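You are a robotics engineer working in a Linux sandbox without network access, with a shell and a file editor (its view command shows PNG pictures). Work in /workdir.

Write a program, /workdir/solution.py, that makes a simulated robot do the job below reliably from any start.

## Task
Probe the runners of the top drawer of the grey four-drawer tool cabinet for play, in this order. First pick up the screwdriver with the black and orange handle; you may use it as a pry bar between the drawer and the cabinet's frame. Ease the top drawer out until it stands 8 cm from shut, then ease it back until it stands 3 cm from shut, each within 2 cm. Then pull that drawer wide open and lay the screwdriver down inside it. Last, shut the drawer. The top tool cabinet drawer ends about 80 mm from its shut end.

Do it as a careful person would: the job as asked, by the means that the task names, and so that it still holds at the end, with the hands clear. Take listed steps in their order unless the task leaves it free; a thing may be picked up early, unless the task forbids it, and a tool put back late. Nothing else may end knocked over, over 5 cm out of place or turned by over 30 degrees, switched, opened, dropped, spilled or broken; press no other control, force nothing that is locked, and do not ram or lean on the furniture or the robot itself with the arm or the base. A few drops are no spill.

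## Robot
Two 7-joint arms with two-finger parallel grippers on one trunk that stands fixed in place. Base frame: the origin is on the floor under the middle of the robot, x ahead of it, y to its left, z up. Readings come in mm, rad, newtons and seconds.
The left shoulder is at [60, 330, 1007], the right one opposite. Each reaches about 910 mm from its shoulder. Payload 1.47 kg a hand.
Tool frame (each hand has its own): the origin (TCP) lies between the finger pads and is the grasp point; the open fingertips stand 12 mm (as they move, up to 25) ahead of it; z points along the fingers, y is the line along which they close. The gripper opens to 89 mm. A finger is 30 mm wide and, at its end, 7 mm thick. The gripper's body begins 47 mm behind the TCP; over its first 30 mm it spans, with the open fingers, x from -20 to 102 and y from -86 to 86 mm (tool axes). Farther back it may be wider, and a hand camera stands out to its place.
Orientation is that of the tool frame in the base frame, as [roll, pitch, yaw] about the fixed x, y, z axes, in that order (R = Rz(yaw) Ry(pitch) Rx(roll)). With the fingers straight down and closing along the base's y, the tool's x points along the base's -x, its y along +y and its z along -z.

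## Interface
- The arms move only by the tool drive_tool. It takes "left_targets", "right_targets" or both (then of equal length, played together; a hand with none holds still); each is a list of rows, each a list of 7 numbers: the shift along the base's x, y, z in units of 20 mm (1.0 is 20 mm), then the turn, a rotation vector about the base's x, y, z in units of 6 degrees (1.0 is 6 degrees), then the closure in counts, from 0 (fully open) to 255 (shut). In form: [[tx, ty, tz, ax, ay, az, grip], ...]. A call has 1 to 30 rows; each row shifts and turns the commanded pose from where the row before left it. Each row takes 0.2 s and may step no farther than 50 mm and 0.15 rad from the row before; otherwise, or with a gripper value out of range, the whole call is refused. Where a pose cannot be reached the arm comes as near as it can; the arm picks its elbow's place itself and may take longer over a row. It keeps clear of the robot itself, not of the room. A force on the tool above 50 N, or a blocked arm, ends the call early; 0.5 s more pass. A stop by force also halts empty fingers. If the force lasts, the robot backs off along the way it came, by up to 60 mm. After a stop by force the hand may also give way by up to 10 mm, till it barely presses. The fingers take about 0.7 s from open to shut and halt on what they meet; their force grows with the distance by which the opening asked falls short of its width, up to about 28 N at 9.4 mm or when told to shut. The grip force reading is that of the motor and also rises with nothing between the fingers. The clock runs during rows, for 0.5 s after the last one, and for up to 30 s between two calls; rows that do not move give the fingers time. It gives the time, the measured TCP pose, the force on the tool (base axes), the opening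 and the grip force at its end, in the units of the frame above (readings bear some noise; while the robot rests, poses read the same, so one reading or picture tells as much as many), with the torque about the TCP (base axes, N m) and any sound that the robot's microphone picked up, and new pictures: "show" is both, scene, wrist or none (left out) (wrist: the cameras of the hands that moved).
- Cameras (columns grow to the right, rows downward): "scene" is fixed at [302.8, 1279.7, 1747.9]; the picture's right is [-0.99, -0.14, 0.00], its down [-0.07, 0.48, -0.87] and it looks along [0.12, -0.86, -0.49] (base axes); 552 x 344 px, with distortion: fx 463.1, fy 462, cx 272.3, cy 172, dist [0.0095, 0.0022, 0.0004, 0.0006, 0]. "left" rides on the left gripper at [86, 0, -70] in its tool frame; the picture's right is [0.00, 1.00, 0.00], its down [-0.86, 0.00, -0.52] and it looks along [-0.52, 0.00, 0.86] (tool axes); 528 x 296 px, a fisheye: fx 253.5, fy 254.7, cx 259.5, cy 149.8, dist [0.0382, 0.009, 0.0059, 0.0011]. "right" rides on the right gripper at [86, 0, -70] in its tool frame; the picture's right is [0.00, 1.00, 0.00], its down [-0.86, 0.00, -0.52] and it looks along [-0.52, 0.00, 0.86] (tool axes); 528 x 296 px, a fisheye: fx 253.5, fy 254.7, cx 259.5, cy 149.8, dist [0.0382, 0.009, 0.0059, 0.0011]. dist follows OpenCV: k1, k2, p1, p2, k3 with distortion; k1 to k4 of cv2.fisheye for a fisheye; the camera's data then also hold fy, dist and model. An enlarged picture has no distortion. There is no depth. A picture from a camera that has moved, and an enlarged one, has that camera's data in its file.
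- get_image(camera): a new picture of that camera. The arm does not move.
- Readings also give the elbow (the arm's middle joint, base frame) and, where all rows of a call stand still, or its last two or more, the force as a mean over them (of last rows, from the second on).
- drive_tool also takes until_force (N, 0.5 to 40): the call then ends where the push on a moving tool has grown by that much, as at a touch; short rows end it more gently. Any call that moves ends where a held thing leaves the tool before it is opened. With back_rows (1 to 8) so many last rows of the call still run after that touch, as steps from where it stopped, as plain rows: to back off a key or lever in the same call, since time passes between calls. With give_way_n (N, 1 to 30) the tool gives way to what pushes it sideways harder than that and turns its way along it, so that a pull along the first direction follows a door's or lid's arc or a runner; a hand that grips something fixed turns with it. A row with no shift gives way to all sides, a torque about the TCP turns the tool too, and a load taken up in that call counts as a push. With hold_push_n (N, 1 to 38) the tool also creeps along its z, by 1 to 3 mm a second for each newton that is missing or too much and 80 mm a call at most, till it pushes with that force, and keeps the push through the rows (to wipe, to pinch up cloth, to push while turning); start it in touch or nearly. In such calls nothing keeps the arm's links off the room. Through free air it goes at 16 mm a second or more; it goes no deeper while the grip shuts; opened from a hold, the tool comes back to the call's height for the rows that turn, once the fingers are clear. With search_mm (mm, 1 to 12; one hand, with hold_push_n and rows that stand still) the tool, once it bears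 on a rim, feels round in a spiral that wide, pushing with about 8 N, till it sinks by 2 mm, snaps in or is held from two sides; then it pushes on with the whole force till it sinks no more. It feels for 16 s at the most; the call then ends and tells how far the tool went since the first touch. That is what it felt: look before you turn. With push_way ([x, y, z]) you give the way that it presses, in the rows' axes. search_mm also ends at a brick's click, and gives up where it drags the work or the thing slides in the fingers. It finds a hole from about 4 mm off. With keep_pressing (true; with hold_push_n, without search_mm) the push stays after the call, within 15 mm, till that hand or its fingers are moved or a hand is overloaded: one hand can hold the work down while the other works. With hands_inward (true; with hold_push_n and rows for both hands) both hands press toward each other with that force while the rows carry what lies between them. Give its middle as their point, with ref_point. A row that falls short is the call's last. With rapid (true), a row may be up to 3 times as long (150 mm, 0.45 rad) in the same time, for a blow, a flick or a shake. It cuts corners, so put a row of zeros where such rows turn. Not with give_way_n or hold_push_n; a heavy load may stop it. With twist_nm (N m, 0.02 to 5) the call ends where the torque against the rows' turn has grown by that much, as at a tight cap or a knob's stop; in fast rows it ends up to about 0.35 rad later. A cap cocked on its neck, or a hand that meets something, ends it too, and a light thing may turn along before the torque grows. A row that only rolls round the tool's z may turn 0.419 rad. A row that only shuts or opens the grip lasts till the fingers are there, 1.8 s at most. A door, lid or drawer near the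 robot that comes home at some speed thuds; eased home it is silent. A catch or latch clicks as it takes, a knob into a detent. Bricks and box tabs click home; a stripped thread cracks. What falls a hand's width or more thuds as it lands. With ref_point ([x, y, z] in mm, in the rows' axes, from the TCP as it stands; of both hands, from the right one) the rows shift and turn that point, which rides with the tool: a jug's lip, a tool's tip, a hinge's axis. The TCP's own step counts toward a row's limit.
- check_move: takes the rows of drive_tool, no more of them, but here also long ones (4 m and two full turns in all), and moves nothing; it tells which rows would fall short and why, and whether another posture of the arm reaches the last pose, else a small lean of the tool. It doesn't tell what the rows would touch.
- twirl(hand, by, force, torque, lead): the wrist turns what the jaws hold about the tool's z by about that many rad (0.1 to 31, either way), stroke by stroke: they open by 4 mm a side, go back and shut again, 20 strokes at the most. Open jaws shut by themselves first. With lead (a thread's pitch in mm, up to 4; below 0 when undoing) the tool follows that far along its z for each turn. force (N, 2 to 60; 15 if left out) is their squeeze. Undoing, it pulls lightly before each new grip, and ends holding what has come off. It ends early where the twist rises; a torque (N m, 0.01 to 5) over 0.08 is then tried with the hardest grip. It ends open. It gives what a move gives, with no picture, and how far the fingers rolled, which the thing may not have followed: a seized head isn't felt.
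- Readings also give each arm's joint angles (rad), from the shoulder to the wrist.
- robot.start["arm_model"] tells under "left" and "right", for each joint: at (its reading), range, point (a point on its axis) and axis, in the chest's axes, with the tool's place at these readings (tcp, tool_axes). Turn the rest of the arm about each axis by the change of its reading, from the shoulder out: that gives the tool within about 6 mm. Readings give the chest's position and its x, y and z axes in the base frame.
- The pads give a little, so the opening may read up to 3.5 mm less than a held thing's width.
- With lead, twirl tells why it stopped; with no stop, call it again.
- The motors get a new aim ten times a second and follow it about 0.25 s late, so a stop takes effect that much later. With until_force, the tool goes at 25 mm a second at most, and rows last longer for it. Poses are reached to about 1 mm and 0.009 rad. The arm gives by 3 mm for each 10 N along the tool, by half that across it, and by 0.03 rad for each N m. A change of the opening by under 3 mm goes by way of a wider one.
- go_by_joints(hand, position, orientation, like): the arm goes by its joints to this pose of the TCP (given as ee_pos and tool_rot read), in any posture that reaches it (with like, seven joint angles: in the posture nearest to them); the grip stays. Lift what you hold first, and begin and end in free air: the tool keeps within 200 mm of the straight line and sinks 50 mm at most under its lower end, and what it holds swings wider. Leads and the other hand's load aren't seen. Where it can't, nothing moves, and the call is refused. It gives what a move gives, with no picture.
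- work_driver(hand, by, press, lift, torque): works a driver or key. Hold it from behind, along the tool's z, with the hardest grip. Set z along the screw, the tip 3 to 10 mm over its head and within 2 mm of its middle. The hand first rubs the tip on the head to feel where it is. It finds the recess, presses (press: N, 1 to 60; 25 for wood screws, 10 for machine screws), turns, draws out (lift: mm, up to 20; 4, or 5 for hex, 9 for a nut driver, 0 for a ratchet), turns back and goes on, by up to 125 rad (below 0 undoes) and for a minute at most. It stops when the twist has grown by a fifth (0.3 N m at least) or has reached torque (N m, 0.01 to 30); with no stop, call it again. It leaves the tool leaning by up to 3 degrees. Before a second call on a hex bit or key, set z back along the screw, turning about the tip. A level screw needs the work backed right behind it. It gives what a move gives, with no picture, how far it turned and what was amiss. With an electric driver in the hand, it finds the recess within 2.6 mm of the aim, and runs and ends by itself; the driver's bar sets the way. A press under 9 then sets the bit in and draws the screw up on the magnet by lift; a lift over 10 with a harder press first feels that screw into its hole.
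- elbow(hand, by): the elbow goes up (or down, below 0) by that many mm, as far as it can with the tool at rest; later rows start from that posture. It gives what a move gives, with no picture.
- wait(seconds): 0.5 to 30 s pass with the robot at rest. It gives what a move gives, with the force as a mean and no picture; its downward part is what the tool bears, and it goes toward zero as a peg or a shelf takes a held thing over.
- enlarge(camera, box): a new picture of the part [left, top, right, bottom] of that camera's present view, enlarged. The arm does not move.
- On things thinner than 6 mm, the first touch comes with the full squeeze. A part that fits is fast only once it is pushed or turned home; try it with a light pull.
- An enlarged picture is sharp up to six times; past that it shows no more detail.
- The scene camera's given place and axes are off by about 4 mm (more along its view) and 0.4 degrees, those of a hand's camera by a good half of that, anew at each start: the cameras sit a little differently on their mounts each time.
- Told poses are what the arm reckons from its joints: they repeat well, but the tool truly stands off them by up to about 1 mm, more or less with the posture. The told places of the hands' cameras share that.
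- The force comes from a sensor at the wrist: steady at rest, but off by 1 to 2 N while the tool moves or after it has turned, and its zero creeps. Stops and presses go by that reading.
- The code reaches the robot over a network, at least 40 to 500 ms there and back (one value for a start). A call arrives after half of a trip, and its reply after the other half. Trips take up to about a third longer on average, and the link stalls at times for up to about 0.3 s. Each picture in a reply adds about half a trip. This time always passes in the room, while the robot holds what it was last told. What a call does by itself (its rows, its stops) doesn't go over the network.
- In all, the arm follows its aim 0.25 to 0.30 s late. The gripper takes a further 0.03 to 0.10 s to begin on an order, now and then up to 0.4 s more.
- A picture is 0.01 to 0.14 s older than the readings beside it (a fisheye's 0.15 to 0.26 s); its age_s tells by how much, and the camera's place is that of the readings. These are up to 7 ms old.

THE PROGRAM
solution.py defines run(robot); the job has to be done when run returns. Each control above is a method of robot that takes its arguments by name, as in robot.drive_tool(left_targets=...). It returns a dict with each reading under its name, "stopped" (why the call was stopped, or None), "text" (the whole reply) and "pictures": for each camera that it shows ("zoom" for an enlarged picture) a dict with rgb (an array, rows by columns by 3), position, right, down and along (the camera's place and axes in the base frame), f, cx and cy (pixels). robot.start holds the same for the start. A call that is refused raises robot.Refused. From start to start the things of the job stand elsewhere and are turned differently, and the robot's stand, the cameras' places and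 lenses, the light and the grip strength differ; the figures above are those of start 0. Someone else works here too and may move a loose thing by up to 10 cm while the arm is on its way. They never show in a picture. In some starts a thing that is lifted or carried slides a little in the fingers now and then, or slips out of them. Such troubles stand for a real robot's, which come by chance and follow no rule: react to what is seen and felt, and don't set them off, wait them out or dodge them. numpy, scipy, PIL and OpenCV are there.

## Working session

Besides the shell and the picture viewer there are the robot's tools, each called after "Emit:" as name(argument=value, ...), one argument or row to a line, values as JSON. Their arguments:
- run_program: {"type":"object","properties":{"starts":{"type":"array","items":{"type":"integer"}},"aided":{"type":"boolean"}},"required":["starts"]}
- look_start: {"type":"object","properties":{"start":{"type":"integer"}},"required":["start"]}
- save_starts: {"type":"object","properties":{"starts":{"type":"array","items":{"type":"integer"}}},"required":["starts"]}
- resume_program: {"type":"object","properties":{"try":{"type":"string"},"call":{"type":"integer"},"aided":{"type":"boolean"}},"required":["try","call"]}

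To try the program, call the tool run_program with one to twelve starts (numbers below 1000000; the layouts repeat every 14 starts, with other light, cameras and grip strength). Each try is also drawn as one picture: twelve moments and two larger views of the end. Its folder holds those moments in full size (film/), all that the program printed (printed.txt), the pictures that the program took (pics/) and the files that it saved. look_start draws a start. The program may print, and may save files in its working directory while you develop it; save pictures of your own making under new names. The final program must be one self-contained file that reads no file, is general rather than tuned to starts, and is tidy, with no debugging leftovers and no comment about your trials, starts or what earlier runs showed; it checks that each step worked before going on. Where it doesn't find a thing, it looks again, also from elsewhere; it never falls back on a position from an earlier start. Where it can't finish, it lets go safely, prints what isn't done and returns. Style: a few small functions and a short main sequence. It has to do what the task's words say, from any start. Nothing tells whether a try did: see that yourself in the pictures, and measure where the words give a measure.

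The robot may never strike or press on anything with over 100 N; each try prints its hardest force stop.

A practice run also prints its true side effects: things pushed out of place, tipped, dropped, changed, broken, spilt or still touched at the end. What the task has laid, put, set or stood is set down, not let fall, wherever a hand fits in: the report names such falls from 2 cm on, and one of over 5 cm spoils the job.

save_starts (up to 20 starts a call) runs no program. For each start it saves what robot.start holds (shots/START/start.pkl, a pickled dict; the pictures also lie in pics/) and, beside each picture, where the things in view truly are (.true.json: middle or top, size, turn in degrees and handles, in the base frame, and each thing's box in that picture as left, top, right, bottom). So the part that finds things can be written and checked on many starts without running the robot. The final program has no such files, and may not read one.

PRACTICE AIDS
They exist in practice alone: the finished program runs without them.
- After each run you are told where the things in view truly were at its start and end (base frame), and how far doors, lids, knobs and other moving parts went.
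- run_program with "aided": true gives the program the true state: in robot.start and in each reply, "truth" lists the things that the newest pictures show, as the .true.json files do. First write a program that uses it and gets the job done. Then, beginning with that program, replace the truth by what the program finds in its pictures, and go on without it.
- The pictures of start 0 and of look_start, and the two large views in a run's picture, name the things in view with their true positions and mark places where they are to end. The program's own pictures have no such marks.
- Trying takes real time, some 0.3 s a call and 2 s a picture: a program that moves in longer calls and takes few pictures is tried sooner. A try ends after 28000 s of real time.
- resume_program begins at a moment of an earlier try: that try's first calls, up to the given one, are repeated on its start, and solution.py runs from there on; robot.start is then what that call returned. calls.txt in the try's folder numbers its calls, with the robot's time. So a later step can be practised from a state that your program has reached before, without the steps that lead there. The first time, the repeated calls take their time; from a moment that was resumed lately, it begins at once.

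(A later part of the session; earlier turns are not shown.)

View /workdir/my/m.png

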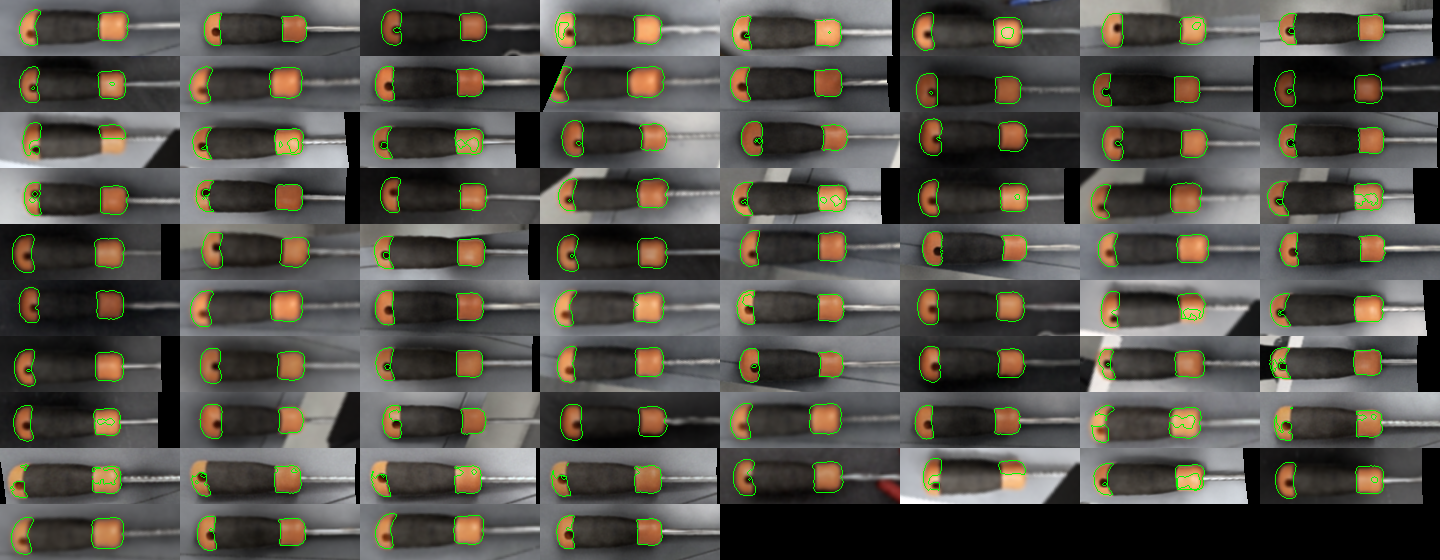

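Emit:
run_program(
  starts=[19,45,73,75,101,46,0],
  aided=true,
)

```text
start 19: the program ran to its end; ended at 22 s after 6 calls; force stops 0; side effects: none; picture: runs/014_start19/film.png
truly, at the start (base frame, mm): cross screwdriver middle [753.0, -88.0, 985.0], turned -13.0 degrees; top tool cabinet drawer middle [628.0, 200.0, 840.0], slid to 0.0 (shut 0.0, open 375.0)
truly, at the end (base frame, mm): cross screwdriver middle [753.0, -88.0, 985.0], turned -13.0 degrees; top tool cabinet drawer middle [628.0, 200.0, 840.0], slid to 0.0 (shut 0.0, open 375.0)
truly, parts that move: top tool cabinet drawer slides from 0 (shut) to 375 (open) mm: 0 at the start, 0 to 0 on the way, 0 at the end
right 5.7 [-1.9 -1.1  0.6  1.8  0.7  2.2  2.1] [ 161.  113. 1184.] [-0.1 -0.2  0.   1.5  0.   1.8 -0.1] []
left 11.6 [ 1.1 -0.5 -0.5  1.6 -0.2  1.9 -2.5] [  42.  427. 1288.] [-0.1 -0.2  0.   1.5  0.   1.8 -0.1] []
over 13.0 [ 1.1 -0.6 -0.2  1.8 -0.1  1.9 -2.2] [  22.  439. 1281.] [-0.1 -0.2  0.   1.5  0.   1.8 -0.1] []
park 16.4 [ 0.9 -0.8 -0.8  1.4 -0.7  2.2 -2.5] [ -23.  511. 1229.] [-0.1 -0.2  0.   1.5  0.   1.8 -0.1] []
level 21.7 [ 1.3 -0.9  0.4  3.  -1.3  1.4 -2.7] [  -8.  521. 1225.] [-0.1 -0.2  0.   1.5  0.   1.8 -0.1] []

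start 45: the program ran to its end; ended at 22 s after 6 calls; force stops 0; side effects: none; picture: runs/014_start45/film.png
truly, at the start (base frame, mm): cross screwdriver middle [558.0, 54.0, 985.0], turned 81.0 degrees; top tool cabinet drawer middle [628.0, 200.0, 840.0], slid to 0.0 (shut 0.0, open 375.0)
truly, at the end (base frame, mm): cross screwdriver middle [558.0, 54.0, 985.0], turned 81.0 degrees; top tool cabinet drawer middle [628.0, 200.0, 840.0], slid to 0.0 (shut 0.0, open 375.0)
truly, parts that move: top tool cabinet drawer slides from 0 (shut) to 375 (open) mm: 0 at the start, 0 to 0 on the way, 0 at the end
right 5.5 [-0.8 -0.5  0.3  1.8  0.2  1.8  2.6] [   8.  248. 1288.] [-0.1 -0.2  0.1  1.5  0.   1.8 -0.1] []
left 12.1 [ 1.1 -0.5 -0.5  1.7 -0.2  1.9 -2.5] [  40.  427. 1288.] [-0.1 -0.2  0.1  1.5  0.   1.8 -0.1] []
over 13.7 [ 1.1 -0.6 -0.2  1.8 -0.1  1.9 -2.2] [  22.  438. 1282.] [-0.1 -0.2  0.1  1.5  0.   1.8 -0.1] []
park 17.0 [ 0.9 -0.8 -0.8  1.4 -0.7  2.2 -2.5] [ -23.  509. 1230.] [-0.1 -0.2  0.1  1.5  0.   1.8 -0.1] []
level 22.2 [ 1.3 -0.9  0.4  2.9 -1.3  1.4 -2.7] [  -7.  519. 1227.] [-0.1 -0.2  0.1  1.5  0.   1.8 -0.1] []

start 73: the program ran to its end; ended at 22 s after 6 calls; force stops 0; side effects: none; picture: runs/014_start73/film.png
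truly, at the start (base frame, mm): cross screwdriver middle [558.0, 54.0, 985.0], turned 81.0 degrees; top tool cabinet drawer middle [628.0, 200.0, 840.0], slid to 0.0 (shut 0.0, open 375.0)
truly, at the end (base frame, mm): cross screwdriver middle [558.0, 54.0, 985.0], turned 81.0 degrees; top tool cabinet drawer middle [628.0, 200.0, 840.0], slid to 0.0 (shut 0.0, open 375.0)
truly, parts that move: top tool cabinet drawer slides from 0 (shut) to 375 (open) mm: 0 at the start, 0 to 0 on the way, 0 at the end
right 5.1 [-1.1 -0.7  0.5  1.6  0.3  2.1  2.6] [  22.  187. 1265.] [-0.  -0.2 -0.   1.5 -0.   1.8 -0. ] []
left 11.6 [ 1.1 -0.5 -0.5  1.7 -0.2  1.9 -2.5] [  40.  427. 1288.] [-0.  -0.2 -0.   1.5 -0.   1.8 -0. ] []
over 13.0 [ 1.1 -0.6 -0.2  1.8 -0.1  1.9 -2.2] [  21.  438. 1282.] [-0.  -0.2 -0.   1.5 -0.   1.8 -0. ] []
park 16.4 [ 0.9 -0.8 -0.8  1.4 -0.7  2.2 -2.5] [ -22.  509. 1230.] [-0.  -0.2 -0.   1.5 -0.   1.8 -0. ] []
level 21.8 [ 1.3 -0.9  0.4  2.9 -1.3  1.4 -2.7] [ -11.  520. 1225.] [-0.  -0.2 -0.   1.5 -0.   1.8 -0. ] []

start 75: the program ran to its end; ended at 17 s after 6 calls; force stops 0; side effects: none; picture: runs/014_start75/film.png
truly, at the start (base frame, mm): cross screwdriver middle [753.0, -88.0, 985.0], turned -13.0 degrees; top tool cabinet drawer middle [628.0, 200.0, 840.0], slid to 0.0 (shut 0.0, open 375.0)
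truly, at the end (base frame, mm): cross screwdriver middle [753.0, -88.0, 985.0], turned -13.0 degrees; top tool cabinet drawer middle [628.0, 200.0, 840.0], slid to 0.0 (shut 0.0, open 375.0)
truly, parts that move: top tool cabinet drawer slides from 0 (shut) to 375 (open) mm: 0 at the start, 0 to 0 on the way, 0 at the end
right 5.1 [ 1.4 -1.  -0.5  1.9 -0.5  2.1 -2.4] [  47.  549. 1208.] [-0.  -0.2 -0.   1.5 -0.   1.8 -0. ] []
left 6.5 [ 1.1 -0.5 -0.5  1.7 -0.2  1.9 -2.5] [  42.  428. 1287.] [-0.  -0.2 -0.   1.5 -0.   1.8 -0. ] []
over 8.0 [ 1.2 -0.6 -0.2  1.8 -0.1  1.9 -2.2] [  23.  440. 1281.] [-0.  -0.2 -0.   1.5 -0.   1.8 -0. ] []
park 11.5 [ 0.9 -0.8 -0.8  1.4 -0.7  2.2 -2.5] [ -22.  511. 1228.] [-0.  -0.2 -0.   1.5 -0.   1.8 -0. ] []
level 16.8 [ 1.3 -0.9  0.4  2.9 -1.3  1.4 -2.6] [ -11.  516. 1228.] [-0.  -0.2 -0.   1.5 -0.   1.8 -0. ] []

start 101: the program ran to its end; ended at 23 s after 6 calls; force stops 0; side effects: none; picture: runs/014_start101/film.png
truly, at the start (base frame, mm): cross screwdriver middle [558.0, 54.0, 985.0], turned 81.0 degrees; top tool cabinet drawer middle [628.0, 200.0, 840.0], slid to 0.0 (shut 0.0, open 375.0)
truly, at the end (base frame, mm): cross screwdriver middle [558.0, 54.0, 985.0], turned 81.0 degrees; top tool cabinet drawer middle [628.0, 200.0, 840.0], slid to 0.0 (shut 0.0, open 375.0)
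truly, parts that move: top tool cabinet drawer slides from 0 (shut) to 375 (open) mm: 0 at the start, 0 to 0 on the way, 0 at the end
right 5.7 [-1.  -0.8  0.4  1.8  0.3  2.   2.5] [  -9.  176. 1252.] [-0.1 -0.2  0.   1.5  0.   1.8 -0.1] []
left 12.2 [ 1.1 -0.5 -0.5  1.7 -0.2  1.9 -2.5] [  41.  427. 1288.] [-0.1 -0.2  0.   1.5  0.   1.8 -0.1] []
over 13.8 [ 1.1 -0.6 -0.2  1.8 -0.1  1.9 -2.2] [  22.  440. 1281.] [-0.1 -0.2  0.   1.5  0.   1.8 -0.1] []
park 17.5 [ 0.9 -0.8 -0.8  1.4 -0.7  2.2 -2.5] [ -24.  510. 1229.] [-0.1 -0.2  0.   1.5  0.   1.8 -0.1] []
level 22.9 [ 1.3 -0.9  0.4  3.  -1.3  1.4 -2.6] [  -9.  519. 1227.] [-0.1 -0.2  0.   1.5  0.   1.8 -0.1] []

start 46: the program ran to its end; ended at 18 s after 6 calls; force stops 0; side effects: none; picture: runs/014_start46/film.png
truly, at the start (base frame, mm): cross screwdriver middle [628.0, -90.0, 985.0], turned 160.0 degrees; top tool cabinet drawer middle [678.0, 150.0, 840.0], slid to 0.0 (shut 0.0, open 375.0)
truly, at the end (base frame, mm): cross screwdriver middle [628.0, -90.0, 985.0], turned 160.0 degrees; top tool cabinet drawer middle [678.0, 150.0, 840.0], slid to 0.0 (shut 0.0, open 375.0)
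truly, parts that move: top tool cabinet drawer slides from 0 (shut) to 375 (open) mm: 0 at the start, 0 to 0 on the way, 0 at the end
right 6.3 [ 0.9 -0.6 -0.3  1.9 -0.2  1.8 -2.5] [  -2.  437. 1278.] [-0.  -0.2 -0.   1.5 -0.   1.8 -0.1] []
left 7.4 [ 1.1 -0.5 -0.5  1.7 -0.2  1.9 -2.5] [  42.  428. 1287.] [-0.  -0.2 -0.   1.5 -0.   1.8 -0.1] []
over 8.9 [ 1.2 -0.6 -0.2  1.8 -0.1  1.9 -2.2] [  24.  439. 1282.] [-0.  -0.2 -0.   1.5 -0.   1.8 -0.1] []
park 12.5 [ 0.9 -0.8 -0.8  1.4 -0.8  2.2 -2.4] [ -23.  511. 1228.] [-0.  -0.2 -0.   1.5 -0.   1.8 -0.1] []
level 18.1 [ 1.3 -0.9  0.4  2.9 -1.3  1.4 -2.7] [ -12.  519. 1226.] [-0.  -0.2 -0.   1.5 -0.   1.8 -0.1] []

start 0: the program ran to its end; ended at 17 s after 6 calls; force stops 0; side effects: none; picture: runs/014_start0/film.png
truly, at the start (base frame, mm): cross screwdriver middle [773.0, -82.0, 985.0], turned -164.0 degrees; top tool cabinet drawer middle [628.0, 200.0, 840.0], slid to 0.0 (shut 0.0, open 375.0)
truly, at the end (base frame, mm): cross screwdriver middle [773.0, -82.0, 985.0], turned -164.0 degrees; top tool cabinet drawer middle [628.0, 200.0, 840.0], slid to 0.0 (shut 0.0, open 375.0)
truly, parts that move: top tool cabinet drawer slides from 0 (shut) to 375 (open) mm: 0 at the start, 0 to 0 on the way, 0 at the end
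right 5.8 [ 1.3 -0.7 -0.4  1.6 -0.3  2.2 -2.3] [  49.  479. 1264.] [-0.1 -0.2  0.   1.5  0.   1.8 -0.1] []
left 6.9 [ 1.1 -0.5 -0.5  1.7 -0.2  1.9 -2.5] [  43.  428. 1288.] [-0.1 -0.2  0.   1.5  0.   1.8 -0.1] []
over 8.3 [ 1.2 -0.6 -0.2  1.8 -0.1  1.9 -2.2] [  23.  440. 1281.] [-0.1 -0.2  0.   1.5  0.   1.8 -0.1] []
park 11.7 [ 0.9 -0.8 -0.8  1.4 -0.8  2.2 -2.5] [ -23.  511. 1228.] [-0.1 -0.2  0.   1.5  0.   1.8 -0.1] []
level 17.1 [ 1.3 -0.9  0.4  3.  -1.3  1.4 -2.6] [ -11.  520. 1225.] [-0.1 -0.2  0.   1.5  0.   1.8 -0.1] []
```

```bash
cd /workdir && cat -n my/main.py
```

```text
     1	"""Probe the top drawer's runners, lay the screwdriver in the drawer and shut it.
     2	
     3	The right hand carries the screwdriver while the left one works the drawer's pull.
     4	Lengths are in mm, speeds in mm/s, forces in N and angles in degrees.
     5	"""
     6	from collections import namedtuple
     7	from contextlib import suppress
     8	from itertools import combinations, product
     9	
    10	import cv2
    11	import numpy as np
    12	from numpy.linalg import norm
    13	from scipy import ndimage
    14	from scipy.spatial.transform import Rotation
    15	
    16	# The cabinet's build, from the middle of the top pull's upper front edge: x inward, y left, z up.
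    17	PULL_DEPTH, PULL_HEIGHT, PULL_HALF_LENGTH, PULL_PITCH = 34, 23, 292, 179
    18	TOP, FLOOR, DEPTH, INNER_FRONT, INNER_HALF_WIDTH, WIDE_OPEN = 28, -160, 520, 50, 290, 360
    19	# The screwdriver's build: the distance of its orange ends, and (place, radius) from between them.
    20	END_SPACING, HANDLE_RADIUS = 84, 16
    21	TOOL_OUTLINE = [(s, 17) for s in range(-36, 40, 12)] + [(s, 4) for s in range(54, 151, 12)]
    22	# Where to take it (place, thickness, opening of the fingers): the handle, or else the blade.
    23	BY_HANDLE, BY_BLADE = (0, 33, 60), (88, 6, 28)
    24	# The robot's build, and poses that suit it.
    25	HAND_OUTLINE = np.array([*product((-20, 20), (-86, 86), (-47, -90)), *product((112,), (-25, 25), (-55, -100)),
    26	                         *product((-58, 50), (-50, 50), range(-70, -300, -25))])
    27	RIGHT_SHOULDER = np.array([60, -330, 1007])
    28	NEAREST_GRIP_X, TURNING_X, PULL_LANE_Y = 131, 260, 115
    29	OVERVIEW, LEFT_REST, RIGHT_REST = np.array([[250, 150, 1230], [330, 330, 1230], [450, -350, 1220]])
    30	UP = np.array([0.0, 0.0, 1.0])
    31	
    32	Screwdriver = namedtuple("Screwdriver", "centre blade")
    33	Grasp = namedtuple("Grasp", "position axes tool")
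    34	
    35	
    36	class Failed(Exception):
    37	    """A step cannot be done."""
    38	
    39	
    40	def turned(axis, angle):
    41	    return Rotation.from_euler(axis, angle, degrees=True).as_matrix()
    42	
    43	
    44	def heading_of(way):
    45	    return np.degrees(np.arctan2(way[1], way[0]))
    46	
    47	
    48	def fingers_down(heading, lean=0, roll=0):
    49	    """Tool axes with the camera's side toward heading and the fingertips leaning that way."""
    50	    return turned("z", heading) @ turned("x", roll) @ turned("y", -lean) @ np.diag([1.0, -1.0, -1.0])
    51	
    52	
    53	class Hand:
    54	    """One arm with its gripper and camera; both hands share the newest readings."""
    55	
    56	    def __init__(self, robot, side, readings):
    57	        self.robot, self.side, self.readings = robot, side, readings
    58	        self.closure, self.thickness, self.grasp = 0, 0, None
    59	
    60	    @property
    61	    def position(self):
    62	        return np.array(self.readings[f"{self.side}_ee_pos"], float)
    63	
    64	    @property
    65	    def axes(self):
    66	        return Rotation.from_euler("xyz", self.readings[f"{self.side}_tool_rot"]).as_matrix()
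    67	
    68	    @property
    69	    def holds(self):
    70	        """Whether the fingers are shut on something as thick as what they were to take."""
    71	        width = self.readings[f"{self.side}_gripper_width"]
    72	        return self.closure == 255 and abs(width - self.thickness) < 3 + 0.25 * self.thickness
    73	
    74	    def shift(self, by, speed=170, touch=None, spin=np.zeros(3)):
    75	        """Step the commanded pose, up to a touch of that force; give why it was stopped, if so."""
    76	        count = int(max(norm(by) / (0.2 * speed), norm(spin) / 0.12)) + 1
    77	        row = [*(by / count / 20).tolist(), *(np.degrees(spin) / count / 6).tolist(), self.closure]
    78	        guard = {"until_force": touch} if touch else {}
    79	        for rest in range(count, 0, -30):
    80	            self.readings.update(self.robot.drive_tool(**{f"{self.side}_targets": [row] * min(rest, 30)}, **guard))
    81	            if self.readings["stopped"]:
    82	                break
    83	        return self.readings["stopped"]
    84	
    85	    def move(self, position, axes=None, speed=170):
    86	        """Go to a pose through free air; the way ends early where the hand loses its load."""
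    87	        axes, loaded = self.axes if axes is None else axes, self.holds
    88	        for _ in range(3):
    89	            spin = Rotation.from_matrix(axes @ self.axes.T).as_rotvec()
    90	            if norm(position - self.position) < 3 and norm(spin) < 0.02:
    91	                return
    92	            stopped = self.shift(position - self.position, speed, spin=spin)
    93	            if loaded and not self.holds:
    94	                return
    95	            if not stopped or "left the tool" not in stopped:
    96	                break
    97	        if stopped or norm(position - self.position) > 15:
    98	            raise Failed(f"the {self.side} hand did not get to {np.round(position)}")
    99	
   100	    def grip(self, width):
   101	        self.closure = round(255 * (1 - width / 89))
   102	        self.shift(np.zeros(3))
   103	
   104	    def close_on(self, thickness):
   105	        self.thickness = thickness
   106	        self.grip(0)
   107	
   108	    def look(self):
   109	        return self.robot.get_image(camera=self.side)["pictures"][self.side]
   110	
   111	
   112	class Cabinet:
   113	    """Where the cabinet stands, how far its top drawer is out and where the shut pull is held."""
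   114	
   115	    def __init__(self, origin, yaw):
   116	        self.origin, self.yaw, self.axes = origin, yaw, turned("z", yaw)
   117	        self.inward, self.opening, self.shut_grip = self.axes[:, 0], 0.0, None
   118	
   119	    def at(self, x, y, z):
   120	        return self.origin + np.stack(np.broadcast_arrays(x, y, z), -1) @ self.axes.T
   121	
   122	    def local(self, points):
   123	        return (points - self.origin) @ self.axes
   124	
   125	    def over(self, position):
   126	        """The place over this one from which the screwdriver can pass across the cabinet."""
   127	        return np.array([*position[:2], max(position[2], self.origin[2] + 115)])
   128	
   129	
   130	# ---------------------------------------------------------------- seeing
   131	
   132	def camera_of(picture):
   133	    matrix = np.array([[picture["f"], 0, picture["cx"]], [0, picture["fy"], picture["cy"]], [0, 0, 1.0]])
   134	    return matrix, np.array(picture["dist"], float), np.array([picture[k] for k in ("right", "down", "along")])
   135	
   136	
   137	def sample(picture, image, points):
   138	    """The image's values where the hand's fisheye picture shows these points; 0 outside it."""
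   139	    matrix, dist, axes = camera_of(picture)
   140	    seen = (points - picture["position"]) @ axes.T
   141	    off_axis = norm(seen[..., :2], axis=-1, keepdims=True) + 1e-9
   142	    angle = np.arctan2(off_axis, seen[..., 2:])
   143	    bent = angle * np.polyval([*dist[::-1], 1], angle ** 2)
   144	    pixel = seen[..., :2] / off_axis * bent * np.diag(matrix)[:2] + matrix[:2, 2]
   145	    return ndimage.map_coordinates(image, [pixel[..., 1], pixel[..., 0]], order=1)
   146	
   147	
   148	def brightness(picture):
   149	    return np.log(picture["rgb"].mean(2) + 15.0)
   150	
   151	
   152	def cabinet_scores(pictures, poses, blur, span):
   153	    """How well the four bright pulls show for each (x, y, z, yaw) of the cabinet."""
   154	    lines = [(x, z - PULL_PITCH * k, sign * (1 - 0.2 * k)) for k in range(4)
   155	             for x, z, sign in ((0, -PULL_HEIGHT, 1), (PULL_DEPTH, 0, -1))]
   156	    model = np.array([(x, y, z, weight * np.sign(PULL_HALF_LENGTH - abs(y))) for x, z, weight in lines for y in span])
   157	    points = model[:, :3] @ turned("z", poses[:, 3:]).transpose(0, 2, 1) + poses[:, None, :3]
   158	    scores = []
   159	    for picture in pictures:
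   160	        edges = np.tanh(8 * blur * ndimage.gaussian_filter(brightness(picture), blur, order=(1, 0)))
   161	        scores.append(sample(picture, edges, points) @ model[:, 3] / np.abs(model[:, 3]).sum())
   162	    return np.mean(scores, 0)
   163	
   164	
   165	def see_cabinet(pictures):
   166	    """Fit the pulls to upright pictures, coarse to fine; give the cabinet and the fit's score."""
   167	    middle, whole, beyond = np.linspace(-140, 140, 5), np.linspace(-260, 260, 21), np.arange(-330, 331, 10)
   168	    pose = np.array([550, pictures[0]["position"][1], 920, 0.0])
   169	    for reach, counts, blur, span in (((200, 0, 120, 16), (51, 1, 31, 9), 2.5, middle),
   170	                                      ((16, 0, 16, 4), (17, 1, 17, 9), 1.5, middle),
   171	                                      ((0, 250, 0, 2), (1, 126, 1, 5), 1.5, beyond),
   172	                                      ((8, 0, 8, 1), (17, 1, 17, 11), 1.2, whole)):
   173	        poses = pose + np.array(list(product(*(np.linspace(-r, r, n) for r, n in zip(reach, counts)))))
   174	        scores = cabinet_scores(pictures, poses, blur, span)
   175	        pose = poses[scores.argmax()]
   176	    return Cabinet(pose[:3], pose[3]), scores.max()
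   177	
   178	
   179	def see_opening(picture, cabinet):
   180	    """How far the drawer is out, from where its black inside ends; 0 if none of that shows."""
   181	    x = np.arange(INNER_FRONT - 2, -WIDE_OPEN, -1.0)
   182	    y = cabinet.local(picture["position"])[1] + np.linspace(-70, 70, 29)
   183	    shade = brightness(picture)
   184	    profile = np.percentile(sample(picture, shade, cabinet.at(x[:, None], y, 0)), 30, axis=1)
   185	    paint = np.median(sample(picture, shade, cabinet.at(INNER_FRONT + 20, y, TOP)))
   186	    black = profile[:35].argmin()
   187	    if profile[black] > paint - 1.0:
   188	        return 0.0
   189	    rim = black + np.argmax(ndimage.minimum_filter1d(profile, 25, origin=-12)[black:] > paint - 0.6)
   190	    return INNER_FRONT - x[rim]
   191	
   192	
   193	def colours(picture, points):
   194	    """Red, green and blue at these points, freed of the camera's colour cast."""
   195	    rgb = cv2.GaussianBlur(picture["rgb"].astype(float) + 1, (0, 0), 0.7)
   196	    grey = rgb[(np.ptp(rgb, axis=2) < 0.25 * rgb.max(2)) & (rgb.max(2) < 250)].mean(0)
   197	    return [sample(picture, rgb[..., c] * grey.mean() / grey[c], points) for c in range(3)]
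   198	
   199	
   200	def see_screwdriver(picture, surface):
   201	    """Find two orange ends with a black grip between them, lying about at that height."""
   202	    camera, height = np.array(picture["position"]), surface + HANDLE_RADIUS
   203	    steps = np.arange(-450.0, 450.0)
   204	    plane = np.stack(np.broadcast_arrays(camera[0] + steps[:, None], camera[1] + steps, height), -1)
   205	    red, green, blue = colours(picture, plane)
   206	    orange = (red - 1.6 * green + 0.6 * blue) / (red + 40) * (green - blue > 0.15 * (red - blue))
   207	    labels, count = ndimage.label(orange > max(0.04, 0.45 * ndimage.uniform_filter(orange, 9).max()))
   208	    sizes = np.bincount(labels.ravel())
   209	    blobs = [plane[labels == k] for k in range(1, count + 1) if 150 < sizes[k] < 2000]
   210	    found = []
   211	    for a, b in combinations(blobs, 2):
   212	        along = b.mean(0) - a.mean(0)
   213	        length, centre = norm(along), (a.mean(0) + b.mean(0)) / 2
   214	        shade = colours(picture, centre + np.outer([-0.5, 0.5, -0.2, 0, 0.2], along))[0]
   215	        if not 0.8 < length / END_SPACING < 1.4 or shade[2:].max() > 0.65 * shade[:2].mean():
   216	            continue
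   217	        across = np.cross(UP, along) / length
   218	        if (a @ across).std() < (b @ across).std():  # the blade leaves the slimmer end
   219	            along = -along
   220	        by_size = camera + (centre - camera) * END_SPACING / length
   221	        if by_size[2] - height > 18:  # it lies on top of something
   222	            centre = by_size
   223	        found.append((min(len(a), len(b)), Screwdriver(centre, along / length)))
   224	    return max(found, key=lambda f: f[0])[1] if found else None
   225	
   226	
   227	def see_in_place(picture, tool):
   228	    """Whether an orange end of the handle still shows where it was."""
   229	    ends = np.array(list(product((-50, -44, -38, 38, 44, 50), (-7, 0, 7), (8,))))
   230	    red, _, blue = colours(picture, tool.centre + ends @ [tool.blade, np.cross(UP, tool.blade), UP])
   231	    return np.sum(red - blue > 0.25 * (red + 40)) >= 3
   232	
   233	
   234	def see_free_floor(picture, cabinet):
   235	    """Give a function that tells how far points are from the open drawer's walls and contents."""
   236	    corner, cell = np.array([INNER_FRONT - cabinet.opening, -INNER_HALF_WIDTH]), 2.0
   237	    x, y = np.arange(corner[0], PULL_DEPTH, cell), np.arange(corner[1], INNER_HALF_WIDTH, cell)
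   238	    rgb = np.array(colours(picture, cabinet.at(x[:, None], y, FLOOR)))
   239	    lining = np.percentile(rgb.max(0), 75)
   240	    taken = (rgb.max(0) > 1.4 * lining + 15) | (np.ptp(rgb, axis=0) > 0.25 * lining + 8)
   241	    taken = ndimage.binary_closing(ndimage.binary_opening(taken, np.ones((2, 1))), np.ones((21, 21))) | taken
   242	    taken[[0, -1]] = taken[:, [0, -1]] = True
   243	    room = ndimage.distance_transform_edt(~taken) * cell
   244	    return lambda points: ndimage.map_coordinates(
   245	        room, np.moveaxis((cabinet.local(points)[..., :2] - corner) / cell, -1, 0), order=1, cval=-1000)
   246	
   247	
   248	# ---------------------------------------------------------------- planning for the right hand
   249	
   250	def stretch(position, axes):
   251	    """The share of its full length that the right arm needs for this pose."""
   252	    wrist = position - 247 * axes[:, 2] - RIGHT_SHOULDER
   253	    return np.hypot(norm(wrist @ axes[:, :2], axis=-1) - 76, wrist @ axes[:, 2]) / 649
   254	
   255	
   256	def within_reach(position, axes):
   257	    """The position, drawn level toward the shoulder as far as needed."""
   258	    while stretch(position, axes) > 0.97:
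   259	        position = position + (RIGHT_SHOULDER - position) * (0.02, 0.02, 0)
   260	    return position
   261	
   262	
   263	def wall_room(position, axes, cabinet):
   264	    """How far the hand's body stays from the rim of the open drawer."""
   265	    x, y, z = np.moveaxis(cabinet.local(position[..., None, :] + HAND_OUTLINE @ axes.T), -1, 0)
   266	    inside = np.minimum(x - INNER_FRONT + cabinet.opening, INNER_HALF_WIDTH - np.abs(y))
   267	    return np.minimum(np.maximum(inside, z), np.maximum(PULL_DEPTH - x, z - TOP)).min(-1)
   268	
   269	
   270	def above(position, axes):
   271	    """Where the hand takes its last look before a grasp."""
   272	    return position + 15 * UP - 75 * axes[:, 2]
   273	
   274	
   275	def plan_grasp(tool, place, cabinet):
   276	    """The most upright grasp across that place that is in reach and clear of the drawer, if any."""
   277	    outward = heading_of(tool.centre - RIGHT_SHOULDER)
   278	    heading = outward + (heading_of(tool.blade) - outward + 90) % 180 - 90
   279	    options = [(np.inf, None)]
   280	    for lean, roll in product(range(-15, 46, 5), range(-20, 21, 5)):
   281	        axes = fingers_down(heading, lean, roll)
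   282	        position = tool.centre + place * tool.blade - 12 * axes[:, 2]
   283	        need = max(stretch(position, axes), stretch(cabinet.over(above(position, axes)), axes))
   284	        if need < 0.99 and wall_room(position, axes, cabinet) > 8:
   285	            options.append((abs(lean) + 3 * abs(roll) + 1500 * max(0, need - 0.96), Grasp(position, axes, tool)))
   286	    return min(options, key=lambda option: option[0])[1]
   287	
   288	
   289	def plan_laying(grasp, free_floor, cabinet):
   290	    """The pose that lays the screwdriver level with most room for it, the fingers and the hand."""
   291	    x, y = np.arange(INNER_FRONT - cabinet.opening, 0, 6.0), np.arange(-INNER_HALF_WIDTH, INNER_HALF_WIDTH, 6.0)
   292	    spots = cabinet.at(x[:, None], y, FLOOR + HANDLE_RADIUS).reshape(-1, 3)
   293	    options = []
   294	    for heading in range(-10, 131, 10):
   295	        turn = turned("z", heading - heading_of(grasp.axes[:, 0]))
   296	        axes, blade, offset = turn @ grasp.axes, turn @ grasp.tool.blade, turn @ (grasp.position - grasp.tool.centre)
   297	        discs = [(s * blade, radius) for s, radius in TOOL_OUTLINE] + [(offset + s * axes[:, 1], 20) for s in (-26, 26)]
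   298	        positions = spots + offset
   299	        room = np.min([free_floor(spots + middle) - radius for middle, radius in discs], 0)
   300	        walls = wall_room(positions, axes, cabinet)
   301	        score = np.minimum(np.minimum(room, walls), 30) - 0.02 * norm(positions - RIGHT_SHOULDER, axis=1)
   302	        score[(walls < 12) | (room < 0) | (stretch(positions + 260 * UP, axes) > 0.97)] = -np.inf
   303	        options.append((score.max(), positions[score.argmax()], axes))
   304	    score, position, axes = max(options, key=lambda option: option[0])
   305	    if np.isinf(score):
   306	        raise Failed("no free place shows in the drawer")
   307	    return position, axes
   308	
   309	
   310	# ---------------------------------------------------------------- the cabinet and its drawer
   311	
   312	def get_ready(right):
   313	    """Bring the right arm to rest with its wrist in the middle of its range."""
   314	    right.move(RIGHT_REST)
   315	    orientation = Rotation.from_matrix(fingers_down(0)).as_euler("xyz")
   316	    right.readings.update(right.robot.go_by_joints(
   317	        hand="right", position=RIGHT_REST.tolist(), orientation=orientation.tolist(), like=[0, -0.2, 0, 1.5, 0, 1.7, 0]))
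   318	
   319	
   320	def find_cabinet(left):
   321	    for aside in (0, -130, 130):
   322	        pictures = []
   323	        for offset, lean in (((130, aside, 20), 0), ((10, aside, -110), -22), ((0, aside, 0), 0)):
   324	            left.move(OVERVIEW + offset, fingers_down(180, lean))
   325	            pictures.append(left.look())
   326	        cabinet, score = see_cabinet(pictures)
   327	        if score > 0.45:
   328	            return cabinet
   329	    raise Failed("the cabinet was not found")
   330	
   331	
   332	def take_pull(left, cabinet):
   333	    """Grip the pull from the front, with one finger over it and one under its lip."""
   334	    axes = cabinet.axes @ np.array([[0, 0, 1], [1, 0, 0], [0, 1, 0]])
   335	    lane = np.clip(PULL_LANE_Y - cabinet.origin[1], 60 - PULL_HALF_LENGTH, PULL_HALF_LENGTH - 60)
   336	    shut_grip = cabinet.at(8, lane, -PULL_HEIGHT / 2) if cabinet.shut_grip is None else cabinet.shut_grip
   337	    grip = shut_grip - cabinet.opening * cabinet.inward
   338	    left.grip(68)
   339	    for place in reversed(way_from_pull(grip, axes)):
   340	        left.move(place, axes, speed=130)
   341	    if cabinet.shut_grip is None:
   342	        if not left.shift(65 * cabinet.inward, speed=15, touch=6):
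   343	            raise Failed("the drawer's front is not where it was seen")
   344	        grip = left.position - 8 * cabinet.inward
   345	    left.move(grip, axes, speed=50)
   346	    left.close_on(PULL_HEIGHT)
   347	    left.shift((left.position - grip) * UP)
   348	    if left.holds and cabinet.shut_grip is None:
   349	        cabinet.shut_grip = left.position
   350	    return left.holds
   351	
   352	
   353	def way_from_pull(grip, axes):
   354	    """Back, up, and on to where the hand has room to turn."""
   355	    x, y, z = grip - 45 * axes[:, 2]
   356	    return np.array([(x, y, z), (x, y, z + 160), (max(x, TURNING_X), y, z + 160)])
   357	
   358	
   359	def leave_pull(left):
   360	    left.grip(68)
   361	    for place in way_from_pull(left.position, left.axes):
   362	        left.move(place, speed=130)
   363	
   364	
   365	def slide_drawer(left, cabinet, goal):
   366	    """Ease the drawer to stand that far from shut, let go and check it from above."""
   367	    for _ in range(3):
   368	        if take_pull(left, cabinet):
   369	            way = cabinet.opening - (goal or min(cabinet.opening, 25))
   370	            left.shift(way * cabinet.inward, speed=30 if abs(way) < 100 else 60)
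   371	            if goal == 0:
   372	                left.shift(30 * cabinet.inward, speed=12, touch=15)
   373	        felt = max(0, (cabinet.shut_grip - left.position) @ cabinet.inward) if left.holds else np.inf
   374	        leave_pull(left)
   375	        back = 160 + min(felt, WIDE_OPEN) / 3.2
   376	        left.move(np.array([cabinet.origin[0] - back, *OVERVIEW[1:]]), fingers_down(180))
   377	        seen = see_opening(left.look(), cabinet)
   378	        agreed = abs(felt - seen) < (15 if seen else 40)  # a narrow gap may not show
   379	        cabinet.opening = felt if agreed else seen
   380	        if agreed and abs(felt - goal) < (8 if goal else 3):
   381	            print(f"The drawer stands {felt:.0f} mm from shut (seen: {seen:.0f} mm).")
   382	            return
   383	    raise Failed(f"the drawer stands {cabinet.opening:.0f} mm from shut")
   384	
   385	
   386	# ---------------------------------------------------------------- the screwdriver
   387	
   388	def look_for_screwdriver(right, cabinet):
   389	    """The screwdriver, if it shows from here on the cabinet's top or in the open drawer."""
   390	    picture = right.look()
   391	    for level, front, back in ((TOP, 0, DEPTH), (FLOOR, INNER_FRONT - cabinet.opening, DEPTH - cabinet.opening)):
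   392	        tool = (level == TOP or cabinet.opening > 150) and see_screwdriver(picture, cabinet.origin[2] + level)
   393	        if tool:
   394	            x, y, _ = cabinet.local(tool.centre)
   395	            if front < x < back and abs(y) < INNER_HALF_WIDTH + 80:
   396	                return tool
   397	    return None
   398	
   399	
   400	def find_screwdriver(right, cabinet):
   401	    """Rise and look; if it doesn't show, look from several places over the top and the drawer."""
   402	    lookouts = [(170, -230), (100, -130), (270, -280), (60, -330)]
   403	    if cabinet.opening > 150:
   404	        lookouts[1:1] = [(-cabinet.opening / 2, y) for y in (-130, 0)]
   405	    right.move(cabinet.over(right.position), speed=110)
   406	    right.grip(89)
   407	    axes = fingers_down(15, 31)
   408	    while not (tool := look_for_screwdriver(right, cabinet)):
   409	        if not lookouts:
   410	            raise Failed("the screwdriver was not found")
   411	        right.move(within_reach(cabinet.at(*lookouts.pop(0), 280), axes), axes)
   412	    return tool
   413	
   414	
   415	def aim_at_screwdriver(right, cabinet, place, opening):
   416	    """Hover over it till a close look shows it where the hand is aimed; give that grasp, if any."""
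   417	    tool = find_screwdriver(right, cabinet)
   418	    for _ in range(5):
   419	        grasp = plan_grasp(tool, place, cabinet)
   420	        if not grasp:
   421	            break
   422	        hover = above(grasp.position, grasp.axes)
   423	        right.grip(opening)
   424	        right.move(cabinet.over(hover), grasp.axes)
   425	        right.move(hover, grasp.axes, speed=110)
   426	        tool = look_for_screwdriver(right, cabinet)
   427	        if tool and norm(tool.centre - grasp.tool.centre) < 10 and norm(tool.blade - grasp.tool.blade) < 0.07:
   428	            return Grasp(tool.centre + place * tool.blade - 12 * grasp.axes[:, 2], grasp.axes, tool)
   429	        tool = tool or find_screwdriver(right, cabinet)
   430	    return None
   431	
   432	
   433	def try_grasp(right, cabinet, place, thickness, opening):
   434	    """Reach down till the fingertips touch, close if it still lies between them, and rise."""
   435	    grasp = aim_at_screwdriver(right, cabinet, place, max(opening, 60))
   436	    if not grasp:
   437	        return
   438	    right.grip(opening)
   439	    if not right.shift(grasp.position + 15 * UP - right.position, speed=25, touch=6):
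   440	        right.shift(-30 * UP, speed=10, touch=4)
   441	    right.shift(5 * UP)
   442	    if right.position[2] < grasp.position[2] + 18 and see_in_place(right.look(), grasp.tool):
   443	        right.close_on(thickness)
   444	        right.grasp = grasp._replace(position=right.position)
   445	        if not right.holds:
   446	            right.grip(opening)
   447	    right.move(above(grasp.position, grasp.axes), speed=70)
   448	    right.move(cabinet.over(right.position), speed=90)
   449	
   450	
   451	def pick_up(right, cabinet):
   452	    """Take the screwdriver, unless it is in the hand, and keep it away from the top's edges."""
   453	    tries = [BY_HANDLE] * 3 + [BY_BLADE, BY_HANDLE, BY_BLADE, BY_BLADE]
   454	    while not right.holds:
   455	        if not tries:
   456	            raise Failed("the screwdriver could not be taken")
   457	        try_grasp(right, cabinet, *tries.pop(0))
   458	        x, y, z = cabinet.local(right.position)
   459	        if right.holds and x > 0:
   460	            right.move(within_reach(cabinet.at(np.clip(x, 140, 220), max(y, -230), z), right.axes), speed=90)
   461	
   462	
   463	def set_down(right, position):
   464	    """Lower the screwdriver and let go if it rests at this place; tell whether it did."""
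   465	    if right.holds:
   466	        right.move(position + 45 * UP, speed=90)
   467	    for force in (5, 12):
   468	        if right.holds and right.shift((position - right.position - 16) * UP, speed=12, touch=force):
   469	            if right.holds and right.position[2] < position[2] + 12:
   470	                right.grip(right.thickness + 18)
   471	                return True
   472	    return False
   473	
   474	
   475	def lay_in_drawer(right, left, cabinet):
   476	    """Lay the screwdriver on a free part of the drawer's floor and see that it lies there."""
   477	    free_floor = see_free_floor(left.look(), cabinet)
   478	    left.move(LEFT_REST)
   479	    for _ in range(4):
   480	        pick_up(right, cabinet)
   481	        position, axes = plan_laying(right.grasp, free_floor, cabinet)
   482	        right.move(cabinet.over(position), axes, speed=120)
   483	        laid = set_down(right, position)
   484	        if right.holds:
   485	            right.move(cabinet.over(position), speed=110)
   486	            continue
   487	        tool = find_screwdriver(right, cabinet)
   488	        if cabinet.local(tool.centre)[2] < 0 and (laid or not plan_grasp(tool, 0, cabinet)):
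   489	            print("The screwdriver lies in the drawer." if laid else "The screwdriver slipped and fell into the drawer.")
   490	            right.move(RIGHT_REST, fingers_down(20))
   491	            return
   492	    raise Failed("the screwdriver did not come to rest on the drawer's floor")
   493	
   494	
   495	def let_go(left, right):
   496	    """Leave the pull, and set the screwdriver down on what is under it."""
   497	    with suppress(Failed, left.robot.Refused):
   498	        if left.holds:
   499	            leave_pull(left)
   500	    with suppress(Failed, right.robot.Refused):
   501	        if right.holds and right.shift(-300 * UP, speed=25, touch=5):
   502	            right.grip(right.thickness + 18)
   503	            right.shift(100 * UP)
   504	
   505	
   506	def run(robot):
   507	    readings = dict(robot.start)
   508	    left, right = Hand(robot, "left", readings), Hand(robot, "right", readings)
   509	    to_do = {"pick up the screwdriver": lambda: pick_up(right, cabinet),
   510	             "ease the drawer out to 8 cm": lambda: slide_drawer(left, cabinet, 80),
   511	             "ease it back to 3 cm": lambda: slide_drawer(left, cabinet, 30),
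   512	             "pull it wide open": lambda: slide_drawer(left, cabinet, min(WIDE_OPEN, cabinet.shut_grip[0] - NEAREST_GRIP_X)),
   513	             "lay the screwdriver in it": lambda: lay_in_drawer(right, left, cabinet),
   514	             "shut it": lambda: slide_drawer(left, cabinet, 0)}
   515	    try:
   516	        get_ready(right)
   517	        cabinet = find_cabinet(left)
   518	        for step in list(to_do):
   519	            to_do[step]()
   520	            del to_do[step]
   521	    except (Failed, robot.Refused) as reason:
   522	        let_go(left, right)
   523	        print(f"Stopped: {reason}. Not done: {'; '.join(to_do)}.")
```

```bash
cd /workdir && cat my/debug.py && cat my/data.py && cat my/t5.py && ls && ls tries 2>/dev/null | tail -30
```

```text
_run = run
class _Spy:
    def __init__(s, robot): s._r = robot; s.start = robot.start; s.Refused = robot.Refused; s.n = 0; s.f = open('log.txt', 'w')
    def __getattr__(s, name):
        fn = getattr(s._r, name)
        def call(**kw):
            import sys
            r = fn(**kw); s.n += 1
            fr, names = sys._getframe(1), []
            while fr and len(names) < 6: names.append(fr.f_code.co_name); fr = fr.f_back
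            who = '/'.join([f for f in names if f not in ('run', '<module>', 'shift', '<lambda>', 'call', '_run_code')][:3][::-1])
            side = 'left' if 'left_targets' in kw or kw.get('camera') == 'left' else 'right'
            t = f"{s.n} {who} {side[0].upper()}"
            if side + '_ee_pos' in r:
                t += f" t={r['clock']} p={r[side+'_ee_pos']} F={r[side+'_wrist_force']} w={r['left_gripper_width']}/{r['right_gripper_width']} q={[round(v,2) for v in r[side+'_joint angles']]}"
            known = ('left_', 'right_', 'left joints', 'right joints', 'chest', 'clock', 'text', 'pictures', 'truth', 'stopped', 'stops so', 'taken')
            t += ''.join(f' [{k}: {v}]' for k, v in r.items() if not k.startswith(known))
            if r.get('stopped'): t += ' STOP ' + ('touch' if 'as much as was asked' in r['stopped'] else r['stopped'])
            if name == 'get_image':
                for th in r.get('truth', []):
                    if 'screwdriver' in th['name']: t += f" TRUE tool {th['handles'][0]} yaw {th['yaw']} tilt {th['tilt']} cz {th['centre'][2]}"
                    if th['name'] == 'top tool cabinet drawer': t += f" TRUE drawer {th['now']}"
            s.f.write(t + '\n'); s.f.flush()
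            return r
        return call
def _logged(spy, name):
    fn = globals()[name]
    def call(*a, **k):
        r = fn(*a, **k); t = r
        if name == 'see_cabinet': t = (r[0].origin, r[0].yaw, r[1])
        if name == 'see_screwdriver' and r: t = (r.centre, round(heading_of(r.blade), 1))
        if name.startswith('plan_') and r: t = (r[0], Rotation.from_matrix(r[1] @ np.diag([1, -1, -1])).as_euler('ZXY', degrees=True))
        spy.f.write(f'   = {name} {t}\n'); spy.f.flush(); return r
    globals()[name] = call
def run(robot):
    np.set_printoptions(precision=1, suppress=True, legacy='1.25')
    spy = _Spy(robot)
    for n in ('see_cabinet', 'see_screwdriver', 'see_opening', 'plan_grasp', 'plan_laying', 'set_down', 'see_in_place'): _logged(spy, n)
    _run(spy)
import sys,glob,re; sys.path.insert(0,'/workdir/my')
from cam import *
def right_looks(pattern='runs/0*'):
    for d in sorted(glob.glob(pattern)):
        try: L=open(d+'/log.txt').read().split('\n')
        except: continue
        F=sorted(glob.glob(d+'/pics/*right.png'))[1:]
        looks=[l for l in L if re.search(r'look R',l)]
        if len(F)!=len(looks): continue
        for f,l in list(zip(F,looks))[:12]:
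            m=re.search(r'TRUE tool (\[.*?\]) yaw (\S+) tilt \S+ cz',l)
            if not m or 'try_grasp/look ' in l: continue
            h=np.array(eval(m.group(1))); yaw=float(m.group(2))
            if abs(h[2]-985)>4 and abs(h[2]-798)>4: continue
            b=np.array([np.cos(np.radians(yaw)),np.sin(np.radians(yaw)),0])
            yield f,h+4*b,b
from data import *; from main import *
T=[]
for f,c,b in right_looks():
    p=load(f); uv=project(p,np.array([c-55*b,c+55*b]))
    if (uv<0).any() or (uv>[528,296]).any(): continue
    s,t=np.arange(-70,110.),np.arange(-28,28.)
    pts=c+s[None,:,None]*b+t[:,None,None]*np.cross(UP,b)
    r,g,bl=colours(p,pts); o=(r-1.6*g+.6*bl)/(r+40)*(g-bl>.15*(r-bl))
    m=o>max(.04,.45*ndimage.uniform_filter(o,9).max())
    im=np.dstack([r,g,bl]).clip(0,255).astype(np.uint8); im[m^ndimage.binary_erosion(m)]=(0,255,0)
    T.append(im)
print(len(T)); T+= [T[0]*0]*(-len(T)%8)
cv2.imwrite('my/m.png',np.vstack([np.hstack(T[i:i+8]) for i in range(0,len(T),8)])[...,::-1])
my
pics
runs
shots
solution.py
start0
```

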